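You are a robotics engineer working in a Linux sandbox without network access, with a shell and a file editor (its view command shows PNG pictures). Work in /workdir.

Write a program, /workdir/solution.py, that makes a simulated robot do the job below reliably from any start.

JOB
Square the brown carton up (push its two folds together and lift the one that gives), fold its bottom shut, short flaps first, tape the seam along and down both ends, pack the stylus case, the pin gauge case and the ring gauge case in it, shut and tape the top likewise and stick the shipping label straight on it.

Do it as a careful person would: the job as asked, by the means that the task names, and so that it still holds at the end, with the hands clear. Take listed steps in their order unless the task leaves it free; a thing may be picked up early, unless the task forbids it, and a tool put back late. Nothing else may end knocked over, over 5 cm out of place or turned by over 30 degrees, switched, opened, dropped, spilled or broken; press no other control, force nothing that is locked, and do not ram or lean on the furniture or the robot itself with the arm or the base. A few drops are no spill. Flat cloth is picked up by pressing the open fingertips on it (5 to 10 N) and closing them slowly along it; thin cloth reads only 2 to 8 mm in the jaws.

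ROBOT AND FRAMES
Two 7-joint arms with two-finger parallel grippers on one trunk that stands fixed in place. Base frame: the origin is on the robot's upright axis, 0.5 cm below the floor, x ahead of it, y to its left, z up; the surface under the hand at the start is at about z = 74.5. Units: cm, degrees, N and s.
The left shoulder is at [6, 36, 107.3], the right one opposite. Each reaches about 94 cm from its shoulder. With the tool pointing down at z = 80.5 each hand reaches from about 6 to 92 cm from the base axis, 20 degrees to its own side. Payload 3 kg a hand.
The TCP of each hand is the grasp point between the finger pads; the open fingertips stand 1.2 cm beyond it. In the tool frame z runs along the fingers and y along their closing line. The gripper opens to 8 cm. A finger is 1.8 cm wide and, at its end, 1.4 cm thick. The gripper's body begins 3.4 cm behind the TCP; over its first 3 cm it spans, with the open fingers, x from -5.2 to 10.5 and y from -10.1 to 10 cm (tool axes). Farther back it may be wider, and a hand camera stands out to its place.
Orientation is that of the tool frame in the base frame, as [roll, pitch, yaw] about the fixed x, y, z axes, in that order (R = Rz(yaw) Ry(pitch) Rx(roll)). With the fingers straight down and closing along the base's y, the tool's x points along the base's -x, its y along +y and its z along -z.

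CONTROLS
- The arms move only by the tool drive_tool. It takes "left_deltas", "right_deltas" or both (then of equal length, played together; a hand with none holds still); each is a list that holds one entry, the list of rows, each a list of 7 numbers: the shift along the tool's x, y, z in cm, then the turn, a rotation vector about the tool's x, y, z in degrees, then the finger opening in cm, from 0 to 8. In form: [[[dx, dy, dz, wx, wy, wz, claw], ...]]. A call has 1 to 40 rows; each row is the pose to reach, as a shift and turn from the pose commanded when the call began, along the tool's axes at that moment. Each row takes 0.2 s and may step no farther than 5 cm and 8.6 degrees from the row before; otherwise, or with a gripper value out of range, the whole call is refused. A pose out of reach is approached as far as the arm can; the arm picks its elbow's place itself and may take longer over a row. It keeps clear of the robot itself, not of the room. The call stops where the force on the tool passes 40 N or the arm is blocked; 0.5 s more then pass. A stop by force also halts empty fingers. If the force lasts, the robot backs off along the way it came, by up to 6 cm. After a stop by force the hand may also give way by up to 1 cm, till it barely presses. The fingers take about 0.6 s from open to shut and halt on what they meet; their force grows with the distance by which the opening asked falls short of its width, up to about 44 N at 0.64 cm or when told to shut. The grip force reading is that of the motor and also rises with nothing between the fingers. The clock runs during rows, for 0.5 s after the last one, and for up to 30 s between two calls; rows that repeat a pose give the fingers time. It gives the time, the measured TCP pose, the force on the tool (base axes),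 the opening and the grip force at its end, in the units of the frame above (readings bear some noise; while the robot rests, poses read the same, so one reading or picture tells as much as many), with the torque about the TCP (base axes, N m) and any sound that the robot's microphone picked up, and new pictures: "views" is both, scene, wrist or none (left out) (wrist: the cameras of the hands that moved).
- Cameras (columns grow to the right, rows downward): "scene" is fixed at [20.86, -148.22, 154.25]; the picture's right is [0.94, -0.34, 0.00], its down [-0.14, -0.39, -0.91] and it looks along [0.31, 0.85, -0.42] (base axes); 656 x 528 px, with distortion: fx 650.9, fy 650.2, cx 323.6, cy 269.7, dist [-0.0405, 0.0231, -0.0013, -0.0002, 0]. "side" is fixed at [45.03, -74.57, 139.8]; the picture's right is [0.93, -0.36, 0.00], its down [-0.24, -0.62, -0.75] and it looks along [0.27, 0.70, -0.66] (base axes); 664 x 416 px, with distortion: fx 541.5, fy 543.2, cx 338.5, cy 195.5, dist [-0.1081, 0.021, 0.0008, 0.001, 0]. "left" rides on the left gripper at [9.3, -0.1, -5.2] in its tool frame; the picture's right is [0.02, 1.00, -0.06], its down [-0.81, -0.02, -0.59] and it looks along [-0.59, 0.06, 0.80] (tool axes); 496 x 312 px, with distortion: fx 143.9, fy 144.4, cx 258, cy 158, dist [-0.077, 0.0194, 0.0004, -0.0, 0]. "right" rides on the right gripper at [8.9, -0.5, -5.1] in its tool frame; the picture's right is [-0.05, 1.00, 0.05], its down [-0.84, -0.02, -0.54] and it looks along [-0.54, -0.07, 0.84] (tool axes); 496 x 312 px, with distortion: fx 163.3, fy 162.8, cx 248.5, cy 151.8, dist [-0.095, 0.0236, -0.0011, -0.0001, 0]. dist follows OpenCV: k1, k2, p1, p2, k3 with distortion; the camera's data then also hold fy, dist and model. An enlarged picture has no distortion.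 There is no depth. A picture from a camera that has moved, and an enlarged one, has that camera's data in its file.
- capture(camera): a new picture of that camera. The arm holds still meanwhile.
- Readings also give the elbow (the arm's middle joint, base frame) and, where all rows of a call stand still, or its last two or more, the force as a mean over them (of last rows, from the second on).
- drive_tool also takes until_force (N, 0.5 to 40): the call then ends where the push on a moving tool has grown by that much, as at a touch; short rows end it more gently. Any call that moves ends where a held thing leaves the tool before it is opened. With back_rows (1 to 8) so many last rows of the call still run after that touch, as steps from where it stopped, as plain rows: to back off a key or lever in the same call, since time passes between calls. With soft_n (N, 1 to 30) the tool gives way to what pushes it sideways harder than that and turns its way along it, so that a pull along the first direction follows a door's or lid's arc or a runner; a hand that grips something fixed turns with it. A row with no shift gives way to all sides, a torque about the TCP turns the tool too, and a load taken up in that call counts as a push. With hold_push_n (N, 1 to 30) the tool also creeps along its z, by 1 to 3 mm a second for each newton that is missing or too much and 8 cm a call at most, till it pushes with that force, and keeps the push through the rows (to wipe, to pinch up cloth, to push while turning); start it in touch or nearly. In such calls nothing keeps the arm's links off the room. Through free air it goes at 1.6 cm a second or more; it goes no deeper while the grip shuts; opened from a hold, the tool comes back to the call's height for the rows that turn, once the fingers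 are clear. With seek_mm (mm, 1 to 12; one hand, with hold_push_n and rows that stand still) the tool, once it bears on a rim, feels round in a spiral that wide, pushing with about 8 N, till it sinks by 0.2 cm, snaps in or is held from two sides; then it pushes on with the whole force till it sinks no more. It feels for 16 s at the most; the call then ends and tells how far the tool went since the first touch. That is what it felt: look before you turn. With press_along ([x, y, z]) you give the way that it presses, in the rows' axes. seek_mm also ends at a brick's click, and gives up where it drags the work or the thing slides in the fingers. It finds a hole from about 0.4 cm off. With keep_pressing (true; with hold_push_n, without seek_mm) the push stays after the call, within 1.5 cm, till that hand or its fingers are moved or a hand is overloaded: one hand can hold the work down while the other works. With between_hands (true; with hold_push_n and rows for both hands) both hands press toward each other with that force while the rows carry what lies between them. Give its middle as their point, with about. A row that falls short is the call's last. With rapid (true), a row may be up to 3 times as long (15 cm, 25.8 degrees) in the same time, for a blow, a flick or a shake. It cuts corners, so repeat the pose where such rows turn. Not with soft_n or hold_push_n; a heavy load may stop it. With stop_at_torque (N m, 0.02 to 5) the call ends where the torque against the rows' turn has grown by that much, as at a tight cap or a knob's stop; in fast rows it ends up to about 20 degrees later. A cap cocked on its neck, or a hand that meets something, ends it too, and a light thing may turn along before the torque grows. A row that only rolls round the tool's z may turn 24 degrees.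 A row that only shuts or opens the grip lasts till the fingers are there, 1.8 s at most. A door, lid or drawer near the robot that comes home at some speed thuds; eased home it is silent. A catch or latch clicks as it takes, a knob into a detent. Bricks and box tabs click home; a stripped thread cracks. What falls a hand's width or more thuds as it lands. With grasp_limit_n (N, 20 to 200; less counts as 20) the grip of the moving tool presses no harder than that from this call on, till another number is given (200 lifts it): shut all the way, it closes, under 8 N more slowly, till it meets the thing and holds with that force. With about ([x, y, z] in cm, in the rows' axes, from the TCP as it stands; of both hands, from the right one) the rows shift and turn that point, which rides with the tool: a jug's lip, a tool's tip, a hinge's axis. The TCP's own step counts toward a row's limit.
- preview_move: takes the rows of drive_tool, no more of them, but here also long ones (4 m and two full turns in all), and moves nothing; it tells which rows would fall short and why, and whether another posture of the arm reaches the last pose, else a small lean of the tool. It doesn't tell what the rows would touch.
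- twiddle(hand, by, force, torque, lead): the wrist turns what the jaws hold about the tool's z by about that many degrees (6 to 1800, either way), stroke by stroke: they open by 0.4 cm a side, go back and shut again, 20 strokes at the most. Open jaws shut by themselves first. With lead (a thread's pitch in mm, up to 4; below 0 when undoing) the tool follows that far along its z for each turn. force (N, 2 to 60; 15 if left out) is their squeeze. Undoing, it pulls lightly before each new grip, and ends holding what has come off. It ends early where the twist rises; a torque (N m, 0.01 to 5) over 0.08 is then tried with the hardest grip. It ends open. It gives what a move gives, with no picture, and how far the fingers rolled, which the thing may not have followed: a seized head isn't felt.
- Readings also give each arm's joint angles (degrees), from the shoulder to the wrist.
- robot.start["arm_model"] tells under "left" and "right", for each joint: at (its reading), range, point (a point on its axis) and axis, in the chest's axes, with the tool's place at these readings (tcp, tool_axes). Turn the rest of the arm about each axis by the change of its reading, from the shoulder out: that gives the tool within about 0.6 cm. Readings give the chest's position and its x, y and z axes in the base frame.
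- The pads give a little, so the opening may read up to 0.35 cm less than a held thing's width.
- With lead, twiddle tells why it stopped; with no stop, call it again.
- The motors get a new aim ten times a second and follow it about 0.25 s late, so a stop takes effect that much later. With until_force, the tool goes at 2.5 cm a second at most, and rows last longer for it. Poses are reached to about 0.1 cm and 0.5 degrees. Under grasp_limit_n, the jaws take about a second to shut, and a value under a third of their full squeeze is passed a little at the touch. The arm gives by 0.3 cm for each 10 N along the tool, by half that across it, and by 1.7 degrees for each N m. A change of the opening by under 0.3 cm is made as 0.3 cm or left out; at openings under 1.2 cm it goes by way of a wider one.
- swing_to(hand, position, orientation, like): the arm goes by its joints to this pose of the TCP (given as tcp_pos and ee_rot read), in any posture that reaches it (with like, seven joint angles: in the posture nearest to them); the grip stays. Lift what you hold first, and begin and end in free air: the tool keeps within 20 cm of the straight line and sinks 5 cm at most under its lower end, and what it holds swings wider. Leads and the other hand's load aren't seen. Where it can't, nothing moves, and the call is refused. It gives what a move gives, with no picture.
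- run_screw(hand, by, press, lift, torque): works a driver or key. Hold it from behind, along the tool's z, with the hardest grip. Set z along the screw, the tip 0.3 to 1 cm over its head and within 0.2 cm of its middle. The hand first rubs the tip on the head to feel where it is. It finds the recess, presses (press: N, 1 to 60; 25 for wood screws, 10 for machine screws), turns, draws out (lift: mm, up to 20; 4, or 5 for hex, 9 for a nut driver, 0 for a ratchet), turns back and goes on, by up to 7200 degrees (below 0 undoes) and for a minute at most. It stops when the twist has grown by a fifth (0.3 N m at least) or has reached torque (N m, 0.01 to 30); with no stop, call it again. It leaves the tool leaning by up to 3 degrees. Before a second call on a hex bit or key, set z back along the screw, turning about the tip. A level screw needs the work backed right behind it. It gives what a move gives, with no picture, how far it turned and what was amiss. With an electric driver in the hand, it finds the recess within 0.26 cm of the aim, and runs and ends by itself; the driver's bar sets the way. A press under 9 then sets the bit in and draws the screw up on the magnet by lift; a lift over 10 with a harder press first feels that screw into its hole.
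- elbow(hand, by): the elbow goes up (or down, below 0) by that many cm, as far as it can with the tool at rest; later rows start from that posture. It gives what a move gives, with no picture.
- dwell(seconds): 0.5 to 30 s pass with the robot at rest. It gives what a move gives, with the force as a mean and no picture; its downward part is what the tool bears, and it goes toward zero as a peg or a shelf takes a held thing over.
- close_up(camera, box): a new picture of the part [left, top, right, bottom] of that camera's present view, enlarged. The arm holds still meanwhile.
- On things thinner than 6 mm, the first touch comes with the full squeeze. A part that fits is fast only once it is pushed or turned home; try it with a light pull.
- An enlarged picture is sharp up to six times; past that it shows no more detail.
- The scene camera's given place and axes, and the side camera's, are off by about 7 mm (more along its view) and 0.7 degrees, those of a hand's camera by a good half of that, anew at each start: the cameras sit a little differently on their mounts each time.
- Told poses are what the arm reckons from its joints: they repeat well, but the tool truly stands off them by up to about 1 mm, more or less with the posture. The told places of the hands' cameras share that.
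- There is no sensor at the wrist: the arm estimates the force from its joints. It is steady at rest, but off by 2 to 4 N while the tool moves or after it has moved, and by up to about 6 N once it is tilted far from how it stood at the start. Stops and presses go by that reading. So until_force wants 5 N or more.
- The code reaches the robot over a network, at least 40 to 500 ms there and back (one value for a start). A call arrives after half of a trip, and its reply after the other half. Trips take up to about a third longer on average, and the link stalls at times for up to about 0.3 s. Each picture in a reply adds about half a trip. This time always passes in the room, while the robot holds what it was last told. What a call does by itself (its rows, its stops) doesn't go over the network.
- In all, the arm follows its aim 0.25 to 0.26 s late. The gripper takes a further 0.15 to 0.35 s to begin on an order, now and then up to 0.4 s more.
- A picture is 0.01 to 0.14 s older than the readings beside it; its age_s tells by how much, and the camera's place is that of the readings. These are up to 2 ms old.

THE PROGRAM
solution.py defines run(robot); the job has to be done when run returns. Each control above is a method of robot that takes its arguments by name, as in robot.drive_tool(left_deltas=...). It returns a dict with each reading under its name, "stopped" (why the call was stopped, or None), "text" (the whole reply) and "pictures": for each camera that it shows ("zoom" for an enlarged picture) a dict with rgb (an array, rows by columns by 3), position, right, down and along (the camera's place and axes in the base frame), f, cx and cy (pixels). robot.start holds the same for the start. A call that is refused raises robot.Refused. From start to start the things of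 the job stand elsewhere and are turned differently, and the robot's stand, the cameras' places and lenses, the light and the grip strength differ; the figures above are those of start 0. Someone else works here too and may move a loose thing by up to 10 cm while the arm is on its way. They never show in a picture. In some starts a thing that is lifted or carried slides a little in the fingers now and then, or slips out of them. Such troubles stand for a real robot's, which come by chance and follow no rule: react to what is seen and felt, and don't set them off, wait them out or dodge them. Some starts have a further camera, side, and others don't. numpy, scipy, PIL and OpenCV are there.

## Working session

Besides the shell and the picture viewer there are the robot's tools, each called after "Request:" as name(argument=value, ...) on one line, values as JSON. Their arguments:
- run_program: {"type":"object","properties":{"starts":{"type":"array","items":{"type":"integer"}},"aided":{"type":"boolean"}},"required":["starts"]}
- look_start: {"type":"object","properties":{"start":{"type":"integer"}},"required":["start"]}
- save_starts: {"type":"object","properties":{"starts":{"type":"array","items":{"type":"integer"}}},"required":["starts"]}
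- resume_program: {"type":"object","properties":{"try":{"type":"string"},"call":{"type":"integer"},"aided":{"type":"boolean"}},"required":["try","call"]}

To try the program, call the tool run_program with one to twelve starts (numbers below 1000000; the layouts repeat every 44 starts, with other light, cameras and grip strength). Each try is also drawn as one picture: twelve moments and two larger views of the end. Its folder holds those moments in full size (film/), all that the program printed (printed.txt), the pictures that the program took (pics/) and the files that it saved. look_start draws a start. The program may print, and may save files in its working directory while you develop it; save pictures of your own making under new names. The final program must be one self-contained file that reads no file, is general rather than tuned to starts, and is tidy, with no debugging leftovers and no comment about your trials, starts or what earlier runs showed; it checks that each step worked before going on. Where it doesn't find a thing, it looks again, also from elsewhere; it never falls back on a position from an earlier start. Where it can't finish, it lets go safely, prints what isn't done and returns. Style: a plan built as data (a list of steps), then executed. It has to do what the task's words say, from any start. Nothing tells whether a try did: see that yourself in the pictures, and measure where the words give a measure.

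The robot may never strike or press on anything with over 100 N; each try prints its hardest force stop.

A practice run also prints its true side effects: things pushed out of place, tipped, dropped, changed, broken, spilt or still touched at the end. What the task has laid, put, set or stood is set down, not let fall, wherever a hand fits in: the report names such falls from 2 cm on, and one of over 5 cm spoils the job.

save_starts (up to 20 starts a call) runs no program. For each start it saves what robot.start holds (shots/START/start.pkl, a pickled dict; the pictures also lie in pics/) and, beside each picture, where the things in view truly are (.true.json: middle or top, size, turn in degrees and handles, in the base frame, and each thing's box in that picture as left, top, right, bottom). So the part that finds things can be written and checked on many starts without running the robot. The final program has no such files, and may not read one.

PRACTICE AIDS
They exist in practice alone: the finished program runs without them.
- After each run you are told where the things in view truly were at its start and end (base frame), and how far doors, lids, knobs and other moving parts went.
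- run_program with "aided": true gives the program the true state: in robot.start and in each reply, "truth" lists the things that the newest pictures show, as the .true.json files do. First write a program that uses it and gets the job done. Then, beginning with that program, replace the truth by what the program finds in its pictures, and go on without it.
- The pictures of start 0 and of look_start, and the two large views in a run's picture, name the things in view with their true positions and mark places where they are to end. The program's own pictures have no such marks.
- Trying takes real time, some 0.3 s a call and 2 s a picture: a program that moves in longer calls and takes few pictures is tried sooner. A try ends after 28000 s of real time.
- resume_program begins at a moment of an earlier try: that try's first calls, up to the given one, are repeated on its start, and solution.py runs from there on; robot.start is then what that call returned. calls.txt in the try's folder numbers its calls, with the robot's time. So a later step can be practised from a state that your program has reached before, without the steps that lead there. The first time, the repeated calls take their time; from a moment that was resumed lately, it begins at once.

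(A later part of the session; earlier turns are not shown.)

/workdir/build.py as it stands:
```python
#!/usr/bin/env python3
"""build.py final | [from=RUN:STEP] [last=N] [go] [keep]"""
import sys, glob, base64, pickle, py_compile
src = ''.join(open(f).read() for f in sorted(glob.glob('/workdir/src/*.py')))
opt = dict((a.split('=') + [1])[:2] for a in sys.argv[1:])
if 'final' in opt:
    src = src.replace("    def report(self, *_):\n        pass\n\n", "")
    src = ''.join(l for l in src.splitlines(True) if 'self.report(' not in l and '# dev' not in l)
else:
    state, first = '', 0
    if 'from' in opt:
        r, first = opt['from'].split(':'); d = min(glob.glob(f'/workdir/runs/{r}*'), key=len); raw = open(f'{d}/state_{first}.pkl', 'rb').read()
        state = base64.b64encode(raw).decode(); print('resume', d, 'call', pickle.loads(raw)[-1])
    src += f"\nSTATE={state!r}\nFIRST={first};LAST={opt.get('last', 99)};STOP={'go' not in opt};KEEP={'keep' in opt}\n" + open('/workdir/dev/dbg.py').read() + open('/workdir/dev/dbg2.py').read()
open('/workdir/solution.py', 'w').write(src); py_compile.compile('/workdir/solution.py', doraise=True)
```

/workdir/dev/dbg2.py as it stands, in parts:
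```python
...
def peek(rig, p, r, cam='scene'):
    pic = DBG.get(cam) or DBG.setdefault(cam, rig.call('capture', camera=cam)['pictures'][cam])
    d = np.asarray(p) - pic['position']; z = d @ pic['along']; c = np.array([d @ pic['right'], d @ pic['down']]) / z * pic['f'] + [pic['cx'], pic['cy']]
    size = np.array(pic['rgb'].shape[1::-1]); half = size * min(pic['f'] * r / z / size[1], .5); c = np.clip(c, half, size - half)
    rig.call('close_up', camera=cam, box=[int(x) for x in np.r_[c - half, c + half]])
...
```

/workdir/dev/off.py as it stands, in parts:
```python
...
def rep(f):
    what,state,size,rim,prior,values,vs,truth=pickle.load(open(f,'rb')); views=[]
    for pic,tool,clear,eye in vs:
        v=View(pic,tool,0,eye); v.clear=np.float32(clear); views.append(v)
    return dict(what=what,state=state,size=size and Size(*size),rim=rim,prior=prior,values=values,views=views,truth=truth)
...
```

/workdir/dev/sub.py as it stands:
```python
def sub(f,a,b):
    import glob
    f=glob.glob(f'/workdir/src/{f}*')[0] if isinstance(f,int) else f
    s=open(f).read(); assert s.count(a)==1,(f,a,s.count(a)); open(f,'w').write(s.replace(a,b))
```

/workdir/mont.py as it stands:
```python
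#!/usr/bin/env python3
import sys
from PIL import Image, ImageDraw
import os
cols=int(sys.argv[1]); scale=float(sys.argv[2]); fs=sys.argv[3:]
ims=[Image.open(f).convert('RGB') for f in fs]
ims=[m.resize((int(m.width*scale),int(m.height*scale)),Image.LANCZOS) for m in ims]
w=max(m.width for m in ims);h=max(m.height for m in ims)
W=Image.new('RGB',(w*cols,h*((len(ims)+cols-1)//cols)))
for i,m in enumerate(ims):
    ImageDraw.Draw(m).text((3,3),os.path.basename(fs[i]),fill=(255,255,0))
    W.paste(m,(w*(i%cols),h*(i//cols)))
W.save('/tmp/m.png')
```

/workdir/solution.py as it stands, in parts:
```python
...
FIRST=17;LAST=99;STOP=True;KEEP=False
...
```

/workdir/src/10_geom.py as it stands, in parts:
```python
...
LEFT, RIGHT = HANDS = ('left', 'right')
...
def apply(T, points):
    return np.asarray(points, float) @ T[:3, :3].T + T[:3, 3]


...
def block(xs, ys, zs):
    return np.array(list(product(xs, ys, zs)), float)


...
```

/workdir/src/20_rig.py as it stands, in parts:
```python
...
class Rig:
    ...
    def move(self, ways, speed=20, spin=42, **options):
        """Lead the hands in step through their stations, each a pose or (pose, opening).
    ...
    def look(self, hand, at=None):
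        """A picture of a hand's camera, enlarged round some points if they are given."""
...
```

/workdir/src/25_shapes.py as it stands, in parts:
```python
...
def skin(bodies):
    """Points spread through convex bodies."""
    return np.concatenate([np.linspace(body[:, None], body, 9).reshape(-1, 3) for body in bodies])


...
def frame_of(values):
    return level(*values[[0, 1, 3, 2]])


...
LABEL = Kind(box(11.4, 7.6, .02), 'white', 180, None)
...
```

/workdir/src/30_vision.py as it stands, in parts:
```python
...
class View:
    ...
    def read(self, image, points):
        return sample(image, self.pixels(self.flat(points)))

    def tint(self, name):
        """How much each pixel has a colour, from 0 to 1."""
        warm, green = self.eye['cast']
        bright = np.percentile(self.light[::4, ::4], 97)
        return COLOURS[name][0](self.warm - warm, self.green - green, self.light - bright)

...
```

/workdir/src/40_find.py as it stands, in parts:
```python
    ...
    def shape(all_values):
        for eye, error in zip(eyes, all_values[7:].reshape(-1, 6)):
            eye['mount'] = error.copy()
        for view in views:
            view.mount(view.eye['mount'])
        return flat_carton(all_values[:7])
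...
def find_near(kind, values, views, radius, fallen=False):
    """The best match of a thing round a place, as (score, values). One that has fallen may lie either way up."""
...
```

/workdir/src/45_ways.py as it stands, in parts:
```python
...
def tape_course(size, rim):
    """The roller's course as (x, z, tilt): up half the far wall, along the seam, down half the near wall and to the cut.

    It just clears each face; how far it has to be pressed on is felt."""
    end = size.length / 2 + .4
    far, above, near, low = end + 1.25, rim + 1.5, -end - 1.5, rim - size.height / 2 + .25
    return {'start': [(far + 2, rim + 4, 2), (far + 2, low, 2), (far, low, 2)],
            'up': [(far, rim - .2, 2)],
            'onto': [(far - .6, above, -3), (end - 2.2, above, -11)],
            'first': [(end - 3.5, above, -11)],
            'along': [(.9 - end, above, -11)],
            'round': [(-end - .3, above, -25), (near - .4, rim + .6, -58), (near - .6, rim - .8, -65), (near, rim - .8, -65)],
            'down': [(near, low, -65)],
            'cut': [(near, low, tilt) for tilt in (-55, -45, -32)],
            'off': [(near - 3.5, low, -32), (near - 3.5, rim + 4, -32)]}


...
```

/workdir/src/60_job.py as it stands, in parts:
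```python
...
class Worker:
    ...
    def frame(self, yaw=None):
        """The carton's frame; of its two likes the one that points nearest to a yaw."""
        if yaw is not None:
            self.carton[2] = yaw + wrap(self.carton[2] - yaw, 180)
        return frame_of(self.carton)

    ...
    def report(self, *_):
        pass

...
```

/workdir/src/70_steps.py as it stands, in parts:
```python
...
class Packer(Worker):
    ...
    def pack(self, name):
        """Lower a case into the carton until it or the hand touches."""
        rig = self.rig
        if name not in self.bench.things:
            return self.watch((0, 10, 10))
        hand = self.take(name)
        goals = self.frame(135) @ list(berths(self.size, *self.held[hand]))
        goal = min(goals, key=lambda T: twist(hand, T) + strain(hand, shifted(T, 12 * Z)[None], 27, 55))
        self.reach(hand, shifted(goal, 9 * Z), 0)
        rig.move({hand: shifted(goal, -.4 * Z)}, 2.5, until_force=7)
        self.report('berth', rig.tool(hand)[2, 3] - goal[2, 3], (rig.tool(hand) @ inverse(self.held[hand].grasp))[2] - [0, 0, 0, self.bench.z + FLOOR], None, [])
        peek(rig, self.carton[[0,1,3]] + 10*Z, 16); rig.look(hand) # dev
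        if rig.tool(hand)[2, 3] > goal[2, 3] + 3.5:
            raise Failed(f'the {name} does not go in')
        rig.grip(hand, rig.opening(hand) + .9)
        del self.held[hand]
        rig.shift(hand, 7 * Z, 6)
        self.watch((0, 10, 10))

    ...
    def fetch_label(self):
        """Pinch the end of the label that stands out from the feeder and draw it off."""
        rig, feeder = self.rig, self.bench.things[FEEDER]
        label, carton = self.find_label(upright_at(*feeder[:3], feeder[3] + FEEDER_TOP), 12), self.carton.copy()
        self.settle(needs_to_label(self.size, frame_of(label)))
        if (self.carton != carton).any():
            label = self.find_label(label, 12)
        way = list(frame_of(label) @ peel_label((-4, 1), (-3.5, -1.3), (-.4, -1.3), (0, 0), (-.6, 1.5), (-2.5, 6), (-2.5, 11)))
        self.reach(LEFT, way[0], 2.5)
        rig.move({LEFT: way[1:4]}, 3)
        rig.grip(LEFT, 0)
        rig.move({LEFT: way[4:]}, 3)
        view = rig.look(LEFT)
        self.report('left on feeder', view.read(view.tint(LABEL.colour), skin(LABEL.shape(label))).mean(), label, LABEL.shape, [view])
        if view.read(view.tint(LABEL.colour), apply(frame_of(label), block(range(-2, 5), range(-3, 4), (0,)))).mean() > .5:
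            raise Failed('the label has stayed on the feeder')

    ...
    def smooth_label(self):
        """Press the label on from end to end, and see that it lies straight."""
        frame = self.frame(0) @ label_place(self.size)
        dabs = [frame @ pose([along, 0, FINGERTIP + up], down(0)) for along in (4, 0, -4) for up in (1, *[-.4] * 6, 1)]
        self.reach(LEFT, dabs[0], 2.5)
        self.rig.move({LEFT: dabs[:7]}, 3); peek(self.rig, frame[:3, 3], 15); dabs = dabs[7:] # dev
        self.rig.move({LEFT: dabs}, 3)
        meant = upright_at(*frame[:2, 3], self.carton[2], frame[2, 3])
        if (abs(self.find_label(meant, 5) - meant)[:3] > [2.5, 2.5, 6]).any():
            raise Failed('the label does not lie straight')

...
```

View /tmp/m.png

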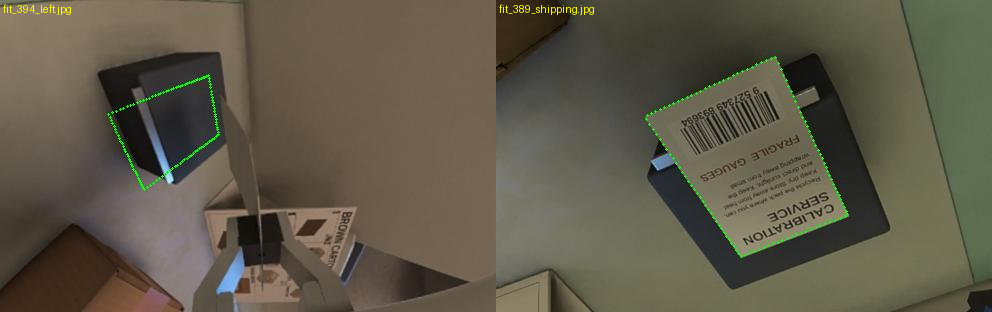

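```bash
cd /workdir
./mont.py 2 1 runs/116_start26/fit_394*.jpg runs/116_start26/fit_389*.jpg; cat src/30_vision.py | sed -n 1,217p
```

```text
# ---------------------------------------------------------------- vision

# For each colour: how much a pixel has it, and what grows toward it at an edge (warmth, green, light).
COLOURS = {
    'card': (lambda warm, green, light: ramp(warm, .3, .5) * ramp(green, -.25, -.15), (1, 0, 0)),
    'brown': (lambda warm, green, light: ramp(warm - 2 * green, .25, .5) * ramp(green, -.3, -.2), (1, -2.5, -.8)),
    'red': (lambda warm, green, light: ramp(green, -.1, -.22), (0, -2.5, 0)),
    'blue': (lambda warm, green, light: ramp(warm, -.2, -.4) * ramp(green, .25, .15), (-1.2, 0, -.6)),
    'black': (lambda warm, green, light: ramp(light, -.8, -1.2) * ramp(abs(warm + .1), .6, .4), (0, 0, -.8)),
    'white': (lambda warm, green, light: ramp(light, -.9, -.5) * ramp(warm, .4, .25), (-1, 0, .8)),
    'bench': (lambda warm, green, light: ramp(abs(warm + .05), .25, .17) * ramp(abs(green), .1, .05)
              * ramp(light, -1.3, -1), None),
}
GAMMA = 2.2  # edges are blurred evenly only in linear light


def strongest(matches):
    return max(matches, key=lambda match: match[0])


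def sample(image, pixels, outside=0.):
    flat = pixels.reshape(-1, 2).T
    values = ndimage.map_coordinates(image, flat[::-1], order=1, cval=outside)
    return values.reshape(pixels.shape[:-1])


class View:
    """A picture of a hand's camera. The eye holds that camera's colour cast and the error of its mount."""

    def __init__(self, picture, tool, opening, eye):
        self.picture, self.tool, self.eye = picture, tool, eye
        self.mount(eye['mount'])
        logs = np.log(cv2.GaussianBlur(np.float32(picture['rgb']), (0, 0), .8) + 6)
        red, green, blue = np.moveaxis(logs, 2, 0)
        self.warm, self.green, self.light = red - blue, green - (red + blue) / 2, logs.mean(2)
        self.planes = np.moveaxis(np.float32(picture['rgb']), 2, 0) ** GAMMA
        self.clear = np.ones_like(red)
        self.clear = self.without(apply(tool, part) for part in hand_parts(opening)).clear

    def mount(self, error):
        turn = self.tool[:3, :3]
        told = np.column_stack([self.picture[k] for k in ('right', 'down', 'along')])
        self.place = self.picture['position'] + turn @ error[:3]
        self.axes = cv2.Rodrigues(turn @ np.radians(error[3:]))[0] @ told

    def without(self, bodies):
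        """This view with what some convex bodies cover left out."""
        view = copy(self)
        for body in bodies:
            view.clear = view.clear * (1 - self.cover(body))
        return view

    def cover(self, body):
        """The pixels that a convex body covers."""
        corners = np.float32(np.clip(self.flat(body), -20, 20))
        hull = cv2.convexHull(corners)[:, 0]
        rim = np.concatenate(np.linspace(hull, np.roll(hull, -1, 0), 12, axis=1))
        return cv2.fillPoly(np.zeros_like(self.clear), [np.int32(self.pixels(rim).round())], 1)

    def flat(self, points):
        seen = (points - self.place) @ self.axes
        return seen[..., :2] / np.maximum(seen[..., 2:], .3)

    def pixels(self, flat):
        p = self.picture
        if p.get('dist') is not None:
            k1, k2, p1, p2 = p['dist'][:4]
            near = np.clip(flat, -3, 3)
            r2 = np.minimum((near ** 2).sum(-1, keepdims=True), 6)
            flat = flat * (1 + r2 * (k1 + r2 * k2) + 2 * (near @ [p2, p1])[..., None]) + r2 * [p2, p1]
        return flat * [p['f'], p.get('fy', p['f'])] + [p['cx'], p['cy']]

    def read(self, image, points):
        return sample(image, self.pixels(self.flat(points)))

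    def tint(self, name):
        """How much each pixel has a colour, from 0 to 1."""
        warm, green = self.eye['cast']
        bright = np.percentile(self.light[::4, ::4], 97)
        return COLOURS[name][0](self.warm - warm, self.green - green, self.light - bright)

    def contrast(self, name):
        return np.dstack([self.warm, self.green, self.light]) @ np.float32(COLOURS[name][1])

    def balance(self, points):
        """Take the commonest pale colour at these points of the bench for grey."""
        seen = points[self.read(self.clear, points) > .9]
        hues = np.column_stack([self.read(self.warm, seen), self.read(self.green, seen)])
        cast = np.median(hues[(abs(hues) < [.55, .2]).all(1)], 0)
        for _ in range(4):
            cast = np.median(hues[(abs(hues - cast) < [.18, .07]).all(1)], 0)
        self.eye['cast'] = cast


def slope(image):
    return np.dstack([ndimage.gaussian_filter(image, .8, order=order) for order in ((0, 1), (1, 0))])


def search(shape, start, colour, views, radius, yaws, cell=.5):
    """Slide and turn a shape (x, y, yaw, ...) to where it covers its colour best. Gives (score, values)."""
    points = np.concatenate(shape(start))
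    middle = np.array([start[0], start[1], points[:, 2].mean()])
    turned = [np.r_[start[:2], start[2] + yaw, start[3:]] for yaw in yaws]
    steps, scores = int(radius / cell), 0
    for view in views:
        def shadow(body):
            rays = body - view.place
            far = (middle[2] - view.place[2]) / np.minimum(rays[:, 2:], -4)
            return (view.place + rays * far - middle)[:, 1::-1] / cell
        shadows = [[shadow(body) for body in shape(values)] for values in turned]
        half = int(min(max(abs(s).max() for bodies in shadows for s in bodies), 50 / cell)) + 6
        span = np.arange(-half - steps, half + steps + 1) * cell
        ground = middle + span[:, None, None] * X + span[:, None] * Y
        pixels = view.pixels(view.flat(ground))
        edges = slope(sample(view.contrast(colour), pixels))
        edges /= np.hypot(np.linalg.norm(edges, axis=2, keepdims=True), .07)
        seen = np.dstack([sample(view.tint(colour), pixels) - .5, edges])
        seen = np.float32(seen * ndimage.minimum_filter(sample(view.clear, pixels), 7)[..., None])
        maps = []
        for bodies in shadows:
            inside = np.zeros((2 * half + 1,) * 2, np.float32)
            for body in bodies:
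                cv2.fillConvexPoly(inside, cv2.convexHull(np.int32((body + half) * 16)), 1, shift=4)
            around = cv2.dilate(inside, np.ones((7, 7))) - inside
            rim = slope(inside)
            pattern = np.dstack([inside / inside.sum() - around / around.sum(), rim / np.linalg.norm(rim, axis=2).sum()])
            maps.append(cv2.matchTemplate(seen, pattern, cv2.TM_CCORR) / 2)
        scores = scores + np.array(maps) / len(views)
    best, i, j = np.unravel_index(scores.argmax(), scores.shape)
    turned[best][:2] += (i - steps) * cell, (j - steps) * cell
    return scores.max(), turned[best]


def outline(bodies, view):
    """Points of the bodies' outline in a view, as (corner, next corner, share), and their outward normals."""
    corners = np.concatenate(bodies)
    flat = view.flat(corners)
    first = np.cumsum([0] + [len(body) for body in bodies])
    hulls, marks = [], []
    for k, (low, high) in enumerate(zip(first, first[1:])):
        a = low + cv2.convexHull(np.float32(flat[low:high]), returnPoints=False).ravel()
        b = np.roll(a, -1)
        along = flat[b] - flat[a]
        length = np.linalg.norm(along, axis=1) + 1e-9
        hulls.append((a, b, length, along[:, ::-1] * [1, -1] / length[:, None]))
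    pitch = min(np.ptp(flat, axis=0).max(), 2) / 40
    for k, (a, b, length, normal) in enumerate(hulls):
        ends = np.cumsum(length)
        at = np.arange(pitch / 2, ends[-1], pitch)
        edge = np.searchsorted(ends, at)
        marks.append((np.full(len(at), k), a[edge], b[edge], 1 - (ends[edge] - at) / length[edge], normal[edge]))
    owner, a, b, share, normal = map(np.concatenate, zip(*marks))
    share = share[:, None]
    beside = view.flat(corners[a] + share * (corners[b] - corners[a])) + normal * pitch * .7
    keep = np.ones(len(a), bool)
    for k, (starts, _, _, normals) in enumerate(hulls):
        for probe in (beside, beside - normal * pitch * .65):
            keep &= (owner == k) | ((probe @ normals.T) > (flat[starts] * normals).sum(1)).any(1)
    return a[keep], b[keep], share[keep], normal[keep]


def trace(bodies, view, contrast, span):
    """Look for edges within span of the bodies' outline.

    Gives a function that tells how far other corners leave the outline off those edges, and the number of
    points that were in sight."""
    a, b, share, normal = outline(bodies, view)
    corners = np.concatenate(bodies)
    points = corners[a] + share * (corners[b] - corners[a])
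    depth = np.maximum((points - view.place) @ view.axes[:, 2], 1)
    step = np.maximum(span / 10 / depth, .4 / view.picture['f'])[:, None]
    start = view.flat(points)
    pixels = view.pixels(start[:, None] + (step * np.arange(-15, 16))[..., None] * normal[:, None])
    drop = ndimage.gaussian_filter1d(-sample(contrast, pixels), 1.8, order=1)[:, 4:-4] * 4.5
    crest = (drop[:, 1:-1] >= drop[:, :-2]) & (drop[:, 1:-1] > drop[:, 2:])
    worth = crest * np.tanh(drop[:, 1:-1] / .4) * (1 - .4 * np.linspace(-1, 1, 21) ** 2)
    best = 1 + worth.argmax(1)
    change = sum(ndimage.gaussian_filter1d(sample(plane, pixels), 1.5, order=1) ** 2 for plane in view.planes)
    offset, reach = best - 11., np.maximum(1.5 / view.picture['f'] / step, 2)
    for _ in range(4):
        weight = change * np.exp(-((np.arange(-15, 16) - offset[:, None]) / reach) ** 2 / 2) + 1e-9
        offset = weight @ np.arange(-15, 16) / weight.sum(1)
    sighted = sample(view.clear, pixels).min(1) > .9
    ok = sighted & (worth.max(1) > .25)
    edge = start + normal * step * offset[:, None]
    a, b, share, normal, depth, edge = (v[ok] for v in (a, b, share, normal, depth, edge))

    def misses(moved):
        return ((view.flat(moved[a] + share * (moved[b] - moved[a])) - edge) * normal).sum(1) * depth
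    return misses, sighted.sum()


def fit(shape, start, slack, colour, views, spans=(1.6, 1, .6, .4)):
    """Fit a shape's outline to its colour's edges. Slack tells how far each value may be off.

    Gives (the share of the outline that meets an edge, values)."""
    start, slack = np.array(start, float), np.array(slack, float)
    values, free = start.copy(), np.flatnonzero(slack)
    contrasts = [view.contrast(colour) for view in views]
    for span in spans:
        bodies = shape(values)
        traces = [trace(bodies, view, contrast, span) for view, contrast in zip(views, contrasts)]

        def misses(at):
            corners = np.concatenate(shape(at))
            return np.concatenate([miss(corners) for miss, _ in traces])
        miss = misses(values)
        slopes = np.column_stack([(misses(values + .01 * np.eye(len(values))[k]) - miss) / .01 for k in free])
        change = np.zeros(len(free))
        for scale in (span, span / 2, span / 4, span / 4):
            weight = 6 / (1 + ((miss + slopes @ change) / scale) ** 2) ** 2
            change = -np.linalg.solve(slopes.T * weight @ slopes + np.diag(slack[free] ** -2),
                                      slopes.T @ (weight * miss) + (values - start)[free] / slack[free] ** 2)
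        values[free] += change
    return (abs(misses(values)) < .3).sum() / max(sum(count for _, count in traces), 40), values
```

View /tmp/m.png

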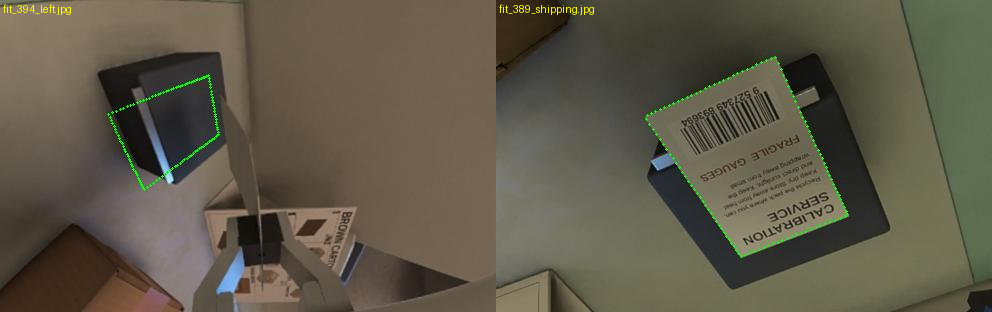

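```bash
cd /workdir && python3 - <<'E'
exec(open('dev/sub.py').read())
sub(70,'''        view = rig.look(LEFT)
        self.report('left on feeder', view.read(view.tint(LABEL.colour), skin(LABEL.shape(label))).mean(), label, LABEL.shape, [view])
        if view.read(view.tint(LABEL.colour), apply(frame_of(label), block(range(-2, 5), range(-3, 4), (0,)))).mean() > .5:
''','''        views = [rig.look(LEFT)]
        self.report('left on feeder', *find_near(LABEL, label, views, 2), LABEL.shape, views)
        if find_near(LABEL, label, views, 2)[0] > .55:
''')
sub(70,'''        self.rig.move({LEFT: dabs[:7]}, 3); peek(self.rig, frame[:3, 3], 15); dabs = dabs[7:] # dev
''','')
sub(45,'end + 1.25, rim + 1.5, -end - 1.5, rim','end + 1.25, rim + 1.5, -end - 2.1, rim')
sub(45,'''(near - .4, rim + .6, -58), (near - .6, rim - .8, -65), (near, rim - .8, -65)]''','''(near + .2, rim + .6, -58), (near, rim - .8, -65)]''')
sub(45,'''[(near - 3.5, low, -32), (near - 3.5, rim + 4, -32)]''','''[(near - 3, low, -32), (near - 3, rim + 4, -32)]''')
sub(70,'''        peek(rig, self.carton[[0,1,3]] + 10*Z, 16); rig.look(hand) # dev
''','')
E
cd dev; python3 - <<'E'
from off import *
r=rep('/workdir/runs/116_start26/rep_394_left.pkl'); print(find_near(LABEL,r['values'],r['views'],2))
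E
cd ..; sed -n '/^def find_near/,/^def find_edge/p' src/40_find.py | head -50; cat sm.sh; ./build.py go
```

```text
(np.float64(0.3109907620358017), array([78.2 ,  3.71, 86.61, 80.73,  1.  ,  0.  ]))
def find_near(kind, values, views, radius, fallen=False):
    """The best match of a thing round a place, as (score, values). One that has fallen may lie either way up."""
    if fallen:
        return strongest(find_near(kind, np.r_[values[:5], over], views, radius) for over in (0, 1))
    views = clearest(views, values[[0, 1, 3]])
    score, values = search(kind.shape, values, kind.colour, views, radius, range(0, symmetry_of(kind, values), 6))
    support, values = fit(kind.shape, values, [2, 2, 15, 0, .05], kind.colour, views, (1.2, .7, .5))
    return (score + support) / 2, values


def find_anywhere(kind, views, z, fallen=False):
    """The matches of a thing on the bare bench as (score, values)."""
    seen = np.max([view.read(view.clear, AREA + z * Z) for view in views], 0)
    bare = ndimage.gaussian_filter(overhead(views, 'bench', z), 8) / (ndimage.gaussian_filter(seen, 8) + .05)
    blobs = sum(ndimage.gaussian_filter(overhead([view], kind.colour, z + 2), 2) for view in views) * ramp(bare, 0, .4)
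    peaks = blobs * (blobs == ndimage.maximum_filter(blobs, 9))
    size = np.abs(np.concatenate(kind.shape(upright_at(0, 0, 0, 0)))).max()
    matches = []
    for k in np.argsort(-peaks, None)[:6]:
        score, values = find_near(kind, upright_at(*AREA.reshape(-1, 3)[k], z), views, max(size, 4), fallen)
        matches.append((score * ramp(bare.flat[k], -.1, .45), values))
    return matches


def find_edge(views, carton):
#!/bin/bash
# sm.sh RUN [n] : per start the last step and the n lines before each failure
for D in $(ls -d /workdir/runs/$1* | sort -V); do echo "### $(basename $D): $(grep '^==' $D/log.txt | tail -1)"; grep -B${2:-3} '^!!' $D/log.txt | cut -c1-${3:-230}; done
```

Request:
run_program(starts=[1,3,4,5,6,8,9,10,11,12])

```text
start 1: the program ran to its end; ended at 1176 s after 447 calls; force stops 0; side effects: none; picture: runs/117_start1/film.png
truly, at the start (base frame, cm): stylus case middle [55.9, 24.4, 75.4], turned 127.0 degrees; brown carton inside top [61.3, 3.8, 80.9], turned -160.0 degrees; pin gauge case middle [79.9, 12.8, 75.6], turned 36.0 degrees; ring gauge case middle [67.4, 29.4, 75.7], turned -129.0 degrees; shipping label middle [76.0, 38.6, 81.5], turned -48.0 degrees; brown carton left top flap middle [68.2, -5.7, 74.8], turned to 0.0 degrees (shut 90.0, open 0.0); brown carton front top flap middle [65.3, -7.2, 74.2], turned to 0.0 degrees (shut 90.0, open 0.0); brown carton back top flap middle [53.1, -11.7, 75.0], turned to 0.0 degrees (shut 90.0, open 0.0); label feeder middle [77.9, 40.3, 77.8], turned -48.0 degrees; brown carton left wall middle [65.6, 1.3, 74.8], turned to 2.0 degrees (shut 90.0, open 0.0); brown carton right top flap middle [50.0, -12.4, 74.4], turned to -0.0 degrees (shut 90.0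, open 0.0); brown carton back wall middle [50.4, -4.3, 75.0], turned to 178.0 degrees (shut 90.0, open 0.0); red tape gun middle [75.2, -26.1, 76.9], turned 39.0 degrees; brown carton right wall middle [47.4, -5.4, 74.4], turned to 2.0 degrees (shut 90.0, open 0.0); yellow lead plug middle [48.3, 62.8, 74.7], turned 134.0 degrees; brown carton left bottom flap middle [63.0, 8.3, 74.8], turned to 0.0 degrees (shut 90.0, open 0.0)
truly, at the end (base frame, cm): brown carton middle [59.9, -13.0, 78.7], turned -169.0 degrees; stylus case middle [64.1, -4.7, 76.1], turned -81.0 degrees; brown carton inside top [58.6, -6.4, 74.8], turned -169.0 degrees; pin gauge case middle [53.5, -7.4, 76.3], turned 102.0 degrees; ring gauge case middle [58.9, -3.9, 76.3], turned -81.0 degrees; shipping label middle [58.4, -8.4, 83.4], turned -79.0 degrees; brown carton right top flap middle [52.2, -7.7, 82.8], turned to 90.0 degrees (shut 90.0, open 0.0); brown carton back top flap middle [57.9, -3.1, 83.2], turned to 90.3 degrees (shut 90.0, open 0.0); brown carton front top flap middle [59.3, -9.7, 83.2], turned to 90.3 degrees (shut 90.0, open 0.0); brown carton back wall middle [57.2, 0.1, 78.7], turned to 90.4 degrees (shut 90.0, open 0.0); brown carton right wall middle [48.9, -8.4, 78.7], turned to 89.6 degrees (shut 90.0, open 0.0)
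truly, parts that move: brown carton left top flap turns from 90 (shut) to 0 (open) degrees: 0 at the start, -140.1 to 108.9 on the way, 90 at the end; brown carton front top flap turns from 90 (shut) to 0 (open) degrees: 0 at the start, -137.7 to 90.4 on the way, 90.3 at the end; brown carton back top flap turns from 90 (shut) to 0 (open) degrees: 0 at the start, -138.7 to 90.4 on the way, 90.3 at the end; brown carton left wall turns from 90 (shut) to 0 (open) degrees: 2 at the start, 2 to 130.7 on the way, 89.6 at the end; brown carton right top flap turns from 90 (shut) to 0 (open) degrees: -0 at the start, -137.9 to 109.6 on the way, 90 at the end; brown carton back wall turns from 90 (shut) to 0 (open) degrees: 178 at the start, 49.3 to 178 on the way, 90.4 at the end; brown carton right wall turns from 90 (shut) to 0 (open) degrees: 2 at the start, 2 to 130.7 on the way, 89.6 at the end; brown carton left bottom flap turns from 90 (shut) to 0 (open) degrees: 0 at the start, 0 to 109.6 on the way, 89.6 at the end
Could not tape the bottom: the tape has not run from end to end.

start 3: the program ran to its end; ended at 538 s after 232 calls; force stops 0; side effects: none; picture: runs/117_start3/film.png
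truly, at the start (base frame, cm): brown carton middle [58.8, -8.5, 74.4], turned 116.0 degrees; stylus case middle [60.1, 24.7, 75.5], turned -117.0 degrees; brown carton inside top [62.6, -6.6, 81.7], turned 116.0 degrees; pin gauge case middle [52.3, 19.6, 75.7], turned 112.0 degrees; ring gauge case middle [83.9, 13.7, 75.8], turned -46.0 degrees; shipping label middle [82.6, 29.8, 81.8], turned -47.0 degrees; brown carton left top flap middle [52.7, -14.3, 75.1], turned to 0.0 degrees (shut 90.0, open 0.0); brown carton front top flap middle [51.3, -12.2, 74.4], turned to 0.0 degrees (shut 90.0, open 0.0); brown carton left wall middle [59.9, -10.7, 75.1], turned to 2.0 degrees (shut 90.0, open 0.0); brown carton back top flap middle [45.0, 0.6, 75.3], turned to 0.0 degrees (shut 90.0, open 0.0); brown carton back wall middle [52.6, 4.3, 75.3], turned to 178.0 degrees (shut 90.0, open 0.0); brown carton left bottom flap middle [67.2, -7.2, 75.1], turned to 0.0 degrees (shut 90.0, open 0.0); brown carton right top flap middle [44.2, 3.0, 74.7], turned to -0.0 degrees (shut 90.0, open 0.0); brown carton front bottom flap middle [66.4, -4.7, 74.4], turned to 0.0 degrees (shut 90.0, open 0.0); brown carton right wall middle [51.4, 6.6, 74.7], turned to 2.0 degrees (shut 90.0, open 0.0); brown carton back bottom flap middle [60.1, 8.0, 75.3], turned to 0.0 degrees (shut 90.0, open 0.0)
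truly, at the end (base frame, cm): brown carton middle [75.4, -0.9, 79.2], turned -18.0 degrees; stylus case middle [60.1, 24.7, 75.5], turned -117.0 degrees; brown carton inside top [73.2, -7.8, 75.0], turned -18.0 degrees; pin gauge case middle [51.9, 40.1, 75.7], turned 169.0 degrees; ring gauge case middle [68.0, 41.8, 75.8], turned -75.0 degrees; shipping label middle [82.6, 29.8, 81.8], turned -47.0 degrees; brown carton left top flap middle [63.9, -4.9, 87.2], turned to 0.1 degrees (shut 90.0, open 0.0); brown carton front top flap middle [75.4, -0.9, 87.6], turned to 0.9 degrees (shut 90.0, open 0.0); brown carton back top flap middle [71.1, -14.8, 87.6], turned to 0.3 degrees (shut 90.0, open 0.0); brown carton left wall middle [63.9, -4.9, 79.2], turned to 89.6 degrees (shut 90.0, open 0.0); brown carton back wall middle [71.1, -14.8, 79.2], turned to 90.4 degrees (shut 90.0, open 0.0); brown carton left bottom flap middle [67.3, -6.0, 74.8], turned to 89.9 degrees (shut 90.0, open 0.0); brown carton right top flap middle [82.6, -10.8, 87.2], turned to -0.1 degrees (shut 90.0, open 0.0); brown carton back bottom flap middle [72.2, -11.4, 74.4], turned to 90.2 degrees (shut 90.0, open 0.0); brown carton front bottom flap middle [74.3, -4.3, 74.4], turned to 90.2 degrees (shut 90.0, open 0.0); brown carton right wall middle [82.6, -10.8, 79.2], turned to 89.6 degrees (shut 90.0, open 0.0)
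truly, parts that move: brown carton left top flap turns from 90 (shut) to 0 (open) degrees: 0 at the start, 0 to 0.1 on the way, 0.1 at the end; brown carton front top flap turns from 90 (shut) to 0 (open) degrees: 0 at the start, -1.8 to 2.6 on the way, 0.9 at the end; brown carton left wall turns from 90 (shut) to 0 (open) degrees: 2 at the start, 2 to 134.7 on the way, 89.6 at the end; brown carton back top flap turns from 90 (shut) to 0 (open) degrees: 0 at the start, 0 to 2.4 on the way, 0.3 at the end; brown carton back wall turns from 90 (shut) to 0 (open) degrees: 178 at the start, 45.3 to 178 on the way, 90.4 at the end; brown carton left bottom flap turns from 90 (shut) to 0 (open) degrees: 0 at the start, 0 to 105.2 on the way, 89.9 at the end; brown carton right top flap turns from 90 (shut) to 0 (open) degrees: -0 at the start, -0.1 to -0 on the way, -0.1 at the end; brown carton front bottom flap turns from 90 (shut) to 0 (open) degrees: 0 at the start, 0 to 90.3 on the way, 90.2 at the end
Could not turn the carton over: stopped in row 7 (left hand): the held thing left the tool; the commanded pose is now the measured one.
Could not turn the carton over: a pose is out of reach.
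Could not step back: a pose is out of reach.
Could not turn the carton over: a pose is out of reach.
Could not step back: a pose is out of reach.
Could not turn the carton over: a pose is out of reach.
Could not step back: a pose is out of reach.
Not done: turn the carton over; spread the top flaps; pack the stylus case; pack the pin gauge case; pack the ring gauge case; raise the top flaps; fold the short top flaps; fold the long top flaps; tape the top; put the tape gun back; peel the label off the feeder; stick the label on; press the label down; take the hands clear.

start 4: the program ran to its end; ended at 650 s after 298 calls; force stops 9, the hardest at 126 N; side effects: none; picture: runs/117_start4/film.png
truly, at the start (base frame, cm): stylus case middle [70.1, 15.6, 74.4], turned -161.0 degrees; brown carton inside top [68.1, -6.0, 80.4], turned 158.0 degrees; pin gauge case middle [41.8, 9.2, 74.6], turned 179.0 degrees; ring gauge case middle [56.8, 27.3, 74.7], turned -55.0 degrees; shipping label middle [68.1, 29.5, 80.6], turned -83.0 degrees; brown carton back top flap middle [50.5, -12.1, 74.1], turned to 0.0 degrees (shut 90.0, open 0.0); brown carton back wall middle [53.5, -4.5, 74.1], turned to 178.0 degrees (shut 90.0, open 0.0); brown carton right top flap middle [47.9, -10.6, 73.5], turned to -0.0 degrees (shut 90.0, open 0.0); brown carton right wall middle [50.7, -3.4, 73.5], turned to 2.0 degrees (shut 90.0, open 0.0); brown carton front top flap middle [63.6, -17.2, 73.2], turned to 0.0 degrees (shut 90.0, open 0.0); label feeder middle [70.7, 29.8, 76.8], turned -83.0 degrees; brown carton left top flap middle [66.5, -18.0, 73.9], turned to 0.0 degrees (shut 90.0, open 0.0); brown carton back bottom flap middle [56.5, 3.1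, 74.1], turned to 0.0 degrees (shut 90.0, open 0.0); brown carton left wall middle [69.4, -10.7, 73.9], turned to 2.0 degrees (shut 90.0, open 0.0); yellow lead plug middle [58.4, 46.2, 73.8], turned -125.0 degrees; brown carton right bottom flap middle [53.6, 3.8, 73.5], turned to -0.0 degrees (shut 90.0, open 0.0)
truly, at the end (base frame, cm): brown carton middle [63.0, -1.3, 77.8], turned -48.0 degrees; stylus case middle [70.1, 15.6, 74.4], turned -161.0 degrees; brown carton inside top [57.7, -6.2, 73.8], turned -48.0 degrees; pin gauge case middle [48.0, 40.0, 74.6], turned 180.0 degrees; ring gauge case middle [56.8, 27.3, 74.7], turned -55.0 degrees; shipping label middle [68.1, 29.5, 80.6], turned -83.0 degrees; brown carton left top flap middle [48.5, 4.0, 82.5], turned to -82.1 degrees (shut 90.0, open 0.0); brown carton back top flap middle [49.8, -13.4, 82.9], turned to -82.2 degrees (shut 90.0, open 0.0); brown carton left wall middle [50.8, 1.3, 77.8], turned to 89.9 degrees (shut 90.0, open 0.0); brown carton back wall middle [52.4, -11.0, 77.8], turned to 90.1 degrees (shut 90.0, open 0.0); brown carton right top flap middle [67.0, -16.3, 82.5], turned to -81.4 degrees (shut 90.0, open 0.0); brown carton front top flap middle [65.7, 1.1, 82.9], turned to -81.2 degrees (shut 90.0, open 0.0)
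truly, parts that move: brown carton back top flap turns from 90 (shut) to 0 (open) degrees: 0 at the start, -139.2 to 2.9 on the way, -82.2 at the end; brown carton back wall turns from 90 (shut) to 0 (open) degrees: 178 at the start, 46.4 to 178 on the way, 90.1 at the end; brown carton right top flap turns from 90 (shut) to 0 (open) degrees: -0 at the start, -138.3 to -0 on the way, -81.4 at the end; brown carton right wall turns from 90 (shut) to 0 (open) degrees: 2 at the start, 2 to 133.6 on the way, 89.9 at the end; brown carton front top flap turns from 90 (shut) to 0 (open) degrees: 0 at the start, -137.5 to 1.8 on the way, -81.2 at the end; brown carton left top flap turns from 90 (shut) to 0 (open) degrees: 0 at the start, -139.4 to 0 on the way, -82.1 at the end; brown carton back bottom flap turns from 90 (shut) to 0 (open) degrees: 0 at the start, 0 to 90.3 on the way, 90.1 at the end; brown carton left wall turns from 90 (shut) to 0 (open) degrees: 2 at the start, 2 to 133.6 on the way, 89.9 at the end
Could not clear room for the work: stopped in row 4 (left hand): the force on the tool passed its limit at 121 N (the readings are from after the stop); the commanded pose is now the measured one.
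Could not clear room for the work: stopped in row 4 (left hand): the force on the tool passed its limit at 126 N (the readings are from after the stop); the commanded pose is now the measured one.
Could not step back: stopped in row 1 (left hand): the force on the tool passed its limit at 40 N (the readings are from after the stop); the commanded pose is now the measured one.
Could not clear room for the work: stopped in row 4 (left hand): the force on the tool passed its limit at 106 N (the readings are from after the stop); the commanded pose is now the measured one.
Could not clear room for the work: stopped in row 4 (left hand): the force on the tool passed its limit at 98 N (the readings are from after the stop); the commanded pose is now the measured one.
Could not pack the stylus case: stopped in row 4 (left hand): the force on the tool passed its limit at 111 N (the readings are from after the stop); the commanded pose is now the measured one.
Could not pack the stylus case: stopped in row 4 (left hand): the force on the tool passed its limit at 102 N (the readings are from after the stop); the commanded pose is now the measured one.
Could not step back: the carton does not stand as it should.
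Could not pack the stylus case: stopped in row 4 (left hand): the force on the tool passed its limit at 77 N (the readings are from after the stop); the commanded pose is now the measured one.
Could not pack the stylus case: stopped in row 4 (left hand): the force on the tool passed its limit at 98 N (the readings are from after the stop); the commanded pose is now the measured one.
Not done: pack the stylus case; pack the pin gauge case; pack the ring gauge case; raise the top flaps; fold the short top flaps; fold the long top flaps; tape the top; put the tape gun back; peel the label off the feeder; stick the label on; press the label down; take the hands clear.

start 5: the program ran to its end; ended at 1024 s after 430 calls; force stops 0; side effects: none; picture: runs/117_start5/film.png
truly, at the start (base frame, cm): brown carton middle [61.5, -10.8, 74.6], turned -91.0 degrees; stylus case middle [66.4, 10.8, 75.6], turned -105.0 degrees; brown carton inside top [56.9, -10.7, 82.0], turned -91.0 degrees; pin gauge case middle [56.7, 10.5, 75.8], turned 77.0 degrees; ring gauge case middle [79.6, 9.9, 75.9], turned 180.0 degrees; shipping label middle [87.5, 18.3, 81.9], turned -100.0 degrees; brown carton back bottom flap middle [52.5, -25.2, 75.5], turned to 0.0 degrees (shut 90.0, open 0.0); brown carton right bottom flap middle [52.9, -27.3, 74.8], turned to -0.0 degrees (shut 90.0, open 0.0); brown carton front bottom flap middle [52.6, -10.7, 74.6], turned to 0.0 degrees (shut 90.0, open 0.0); brown carton left bottom flap middle [53.0, -8.6, 75.2], turned to 0.0 degrees (shut 90.0, open 0.0); brown carton back wall middle [61.3, -25.3, 75.5], turned to 178.0 degrees (shut 90.0, open 0.0); brown carton left wall middle [61.5, -8.7, 75.2], turned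 to 2.0 degrees (shut 90.0, open 0.0); brown carton back top flap middle [70.2, -25.3, 75.5], turned to 0.0 degrees (shut 90.0, open 0.0); red tape gun middle [58.0, -43.9, 77.3], turned 33.0 degrees; brown carton left top flap middle [69.9, -8.7, 75.2], turned to 0.0 degrees (shut 90.0, open 0.0); brown carton front top flap middle [70.3, -10.9, 74.6], turned to 0.0 degrees (shut 90.0, open 0.0)
truly, at the end (base frame, cm): brown carton middle [59.3, -13.0, 79.7], turned -166.0 degrees; stylus case middle [62.5, -5.7, 76.3], turned 102.0 degrees; brown carton inside top [57.5, -5.8, 75.2], turned -166.0 degrees; pin gauge case middle [52.8, -6.1, 76.5], turned -69.0 degrees; ring gauge case middle [56.9, -2.4, 76.5], turned -75.0 degrees; shipping label middle [57.7, -8.2, 85.1], turned -76.0 degrees; brown carton back top flap middle [56.6, -2.2, 84.9], turned to 90.2 degrees (shut 90.0, open 0.0); brown carton right top flap middle [51.8, -7.3, 84.5], turned to 89.9 degrees (shut 90.0, open 0.0); brown carton front top flap middle [58.4, -9.5, 84.9], turned to 90.3 degrees (shut 90.0, open 0.0); red tape gun middle [58.0, -43.7, 77.3], turned 34.0 degrees; brown carton back wall middle [55.6, 1.4, 79.7], turned to 90.2 degrees (shut 90.0, open 0.0); brown carton right wall middle [48.2, -8.2, 79.7], turned to 89.8 degrees (shut 90.0, open 0.0)
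truly, parts that move: brown carton back bottom flap turns from 90 (shut) to 0 (open) degrees: 0 at the start, -1.7 to 90.3 on the way, 90 at the end; brown carton right bottom flap turns from 90 (shut) to 0 (open) degrees: -0 at the start, -3.5 to 109.3 on the way, 89.7 at the end; brown carton front bottom flap turns from 90 (shut) to 0 (open) degrees: 0 at the start, -1.1 to 90.3 on the way, 90 at the end; brown carton left bottom flap turns from 90 (shut) to 0 (open) degrees: 0 at the start, 0 to 109.2 on the way, 89.7 at the end; brown carton back wall turns from 90 (shut) to 0 (open) degrees: 178 at the start, 48.1 to 178 on the way, 90.2 at the end; brown carton left wall turns from 90 (shut) to 0 (open) degrees: 2 at the start, 2 to 131.9 on the way, 89.8 at the end; brown carton back top flap turns from 90 (shut) to 0 (open) degrees: 0 at the start, -139.8 to 90.4 on the way, 90.2 at the end; brown carton left top flap turns from 90 (shut) to 0 (open) degrees: 0 at the start, -140.2 to 109.2 on the way, 89.9 at the end
Could not clear room for the work: stopped in row 4 (left hand): the held thing left the tool; the commanded pose is now the measured one.

start 6: the program ran to its end; ended at 1004 s after 427 calls; force stops 0; side effects: none; picture: runs/117_start6/film.png
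truly, at the start (base frame, cm): brown carton middle [65.3, -20.4, 74.7], turned -107.0 degrees; stylus case middle [58.8, -2.0, 75.8], turned 134.0 degrees; brown carton inside top [61.4, -19.2, 81.3], turned -107.0 degrees; pin gauge case middle [49.5, 13.0, 76.0], turned 104.0 degrees; ring gauge case middle [73.7, -2.7, 76.1], turned 135.0 degrees; shipping label middle [77.2, 11.9, 82.1], turned -93.0 degrees; brown carton back bottom flap middle [53.9, -30.3, 75.6], turned to 0.0 degrees (shut 90.0, open 0.0); brown carton back wall middle [61.5, -32.6, 75.6], turned to 178.0 degrees (shut 90.0, open 0.0); brown carton right bottom flap middle [53.5, -32.9, 75.0], turned to -0.0 degrees (shut 90.0, open 0.0); brown carton right wall middle [60.8, -35.1, 75.0], turned to 2.0 degrees (shut 90.0, open 0.0); brown carton front bottom flap middle [57.6, -18.1, 74.7], turned to 0.0 degrees (shut 90.0, open 0.0); brown carton left bottom flap middle [58.8, -15.7, 75.4], turned to 0.0 degrees (shut 90.0, open 0.0); brown carton left wall middle [66.0, -17.9, 75.4], turned to 2.0 degrees (shut 90.0, open 0.0); brown carton back top flap middle [69.1, -35.0, 75.6], turned to 0.0 degrees (shut 90.0, open 0.0); brown carton right top flap middle [68.0, -37.3, 75.0], turned to -0.0 degrees (shut 90.0, open 0.0); brown carton front top flap middle [72.9, -22.7, 74.7], turned to 0.0 degrees (shut 90.0, open 0.0)
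truly, at the end (base frame, cm): brown carton middle [59.5, -13.9, 79.4], turned -166.0 degrees; stylus case middle [63.8, -6.4, 76.5], turned -68.0 degrees; brown carton inside top [57.9, -7.5, 75.4], turned -166.0 degrees; pin gauge case middle [53.2, -8.4, 76.7], turned -80.0 degrees; ring gauge case middle [60.1, -10.1, 76.7], turned 15.0 degrees; shipping label middle [58.3, -9.3, 84.3], turned -76.0 degrees; brown carton right top flap middle [52.1, -8.9, 83.7], turned to 90.0 degrees (shut 90.0, open 0.0); brown carton back top flap middle [57.0, -4.3, 84.1], turned to 90.3 degrees (shut 90.0, open 0.0); brown carton front top flap middle [58.7, -10.7, 84.1], turned to 90.3 degrees (shut 90.0, open 0.0); brown carton back wall middle [56.2, -1.1, 79.4], turned to 90.9 degrees (shut 90.0, open 0.0); brown carton right wall middle [49.0, -9.7, 79.4], turned to 89.1 degrees (shut 90.0, open 0.0)
truly, parts that move: brown carton back bottom flap turns from 90 (shut) to 0 (open) degrees: 0 at the start, -1.2 to 90.4 on the way, 90 at the end; brown carton back wall turns from 90 (shut) to 0 (open) degrees: 178 at the start, 45 to 178 on the way, 90.9 at the end; brown carton right bottom flap turns from 90 (shut) to 0 (open) degrees: -0 at the start, -3.1 to 107.4 on the way, 89.6 at the end; brown carton right wall turns from 90 (shut) to 0 (open) degrees: 2 at the start, 2 to 135 on the way, 89.1 at the end; brown carton front bottom flap turns from 90 (shut) to 0 (open) degrees: 0 at the start, 0 to 90.4 on the way, 90 at the end; brown carton left bottom flap turns from 90 (shut) to 0 (open) degrees: 0 at the start, 0 to 108.6 on the way, 89.6 at the end; brown carton left wall turns from 90 (shut) to 0 (open) degrees: 2 at the start, 2 to 135 on the way, 89.1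 at the end; brown carton back top flap turns from 90 (shut) to 0 (open) degrees: 0 at the start, -136.6 to 90.4 on the way, 90.3 at the end

start 8: the program ran to its end; ended at 1132 s after 492 calls; force stops 0; side effects: none; picture: runs/117_start8/film.png
truly, at the start (base frame, cm): stylus case middle [74.2, 5.7, 75.1], turned -172.0 degrees; brown carton inside top [71.7, -9.3, 81.8], turned -85.0 degrees; pin gauge case middle [54.9, -4.2, 75.3], turned 151.0 degrees; ring gauge case middle [67.1, 12.7, 75.4], turned 158.0 degrees; shipping label middle [85.3, 17.1, 81.3], turned -96.0 degrees; brown carton back bottom flap middle [68.6, -24.9, 74.9], turned to 0.0 degrees (shut 90.0, open 0.0); brown carton right bottom flap middle [69.0, -25.9, 74.2], turned to -0.0 degrees (shut 90.0, open 0.0); yellow lead plug middle [61.6, 38.9, 74.5], turned -164.0 degrees; brown carton left bottom flap middle [67.5, -8.7, 74.6], turned to 0.0 degrees (shut 90.0, open 0.0); brown carton front bottom flap middle [67.2, -9.7, 74.0], turned to 0.0 degrees (shut 90.0, open 0.0); brown carton back wall middle [76.8, -24.2, 74.9], turned to 178.0 degrees (shut 90.0, open 0.0); brown carton right wall middle [76.9, -25.2, 74.2], turned to 2.0 degrees (shut 90.0, open 0.0); brown carton left wall middle [75.4, -8.0, 74.6], turned to 2.0 degrees (shut 90.0, open 0.0); brown carton back top flap middle [85.1, -23.4, 74.9], turned to 0.0 degrees (shut 90.0, open 0.0); brown carton right top flap middle [84.8, -24.4, 74.2], turned to -0.0 degrees (shut 90.0, open 0.0); brown carton left top flap middle [83.3, -7.3, 74.6], turned to 0.0 degrees (shut 90.0, open 0.0)
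truly, at the end (base frame, cm): brown carton middle [59.5, -16.9, 78.4], turned -168.0 degrees; stylus case middle [63.8, -8.9, 75.8], turned -80.0 degrees; brown carton inside top [57.9, -9.2, 74.6], turned -168.0 degrees; pin gauge case middle [53.0, -9.1, 76.0], turned -77.0 degrees; ring gauge case middle [58.1, -7.3, 76.1], turned 13.0 degrees; shipping label middle [58.4, -12.1, 83.0], turned -78.0 degrees; brown carton back top flap middle [57.0, -5.3, 82.8], turned to 90.2 degrees (shut 90.0, open 0.0); brown carton right top flap middle [53.0, -10.2, 82.4], turned to 90.0 degrees (shut 90.0, open 0.0); brown carton front top flap middle [58.7, -13.0, 82.8], turned to 90.3 degrees (shut 90.0, open 0.0); brown carton back wall middle [56.2, -1.5, 78.4], turned to 90.3 degrees (shut 90.0, open 0.0); brown carton right wall middle [49.2, -11.0, 78.4], turned to 89.7 degrees (shut 90.0, open 0.0)
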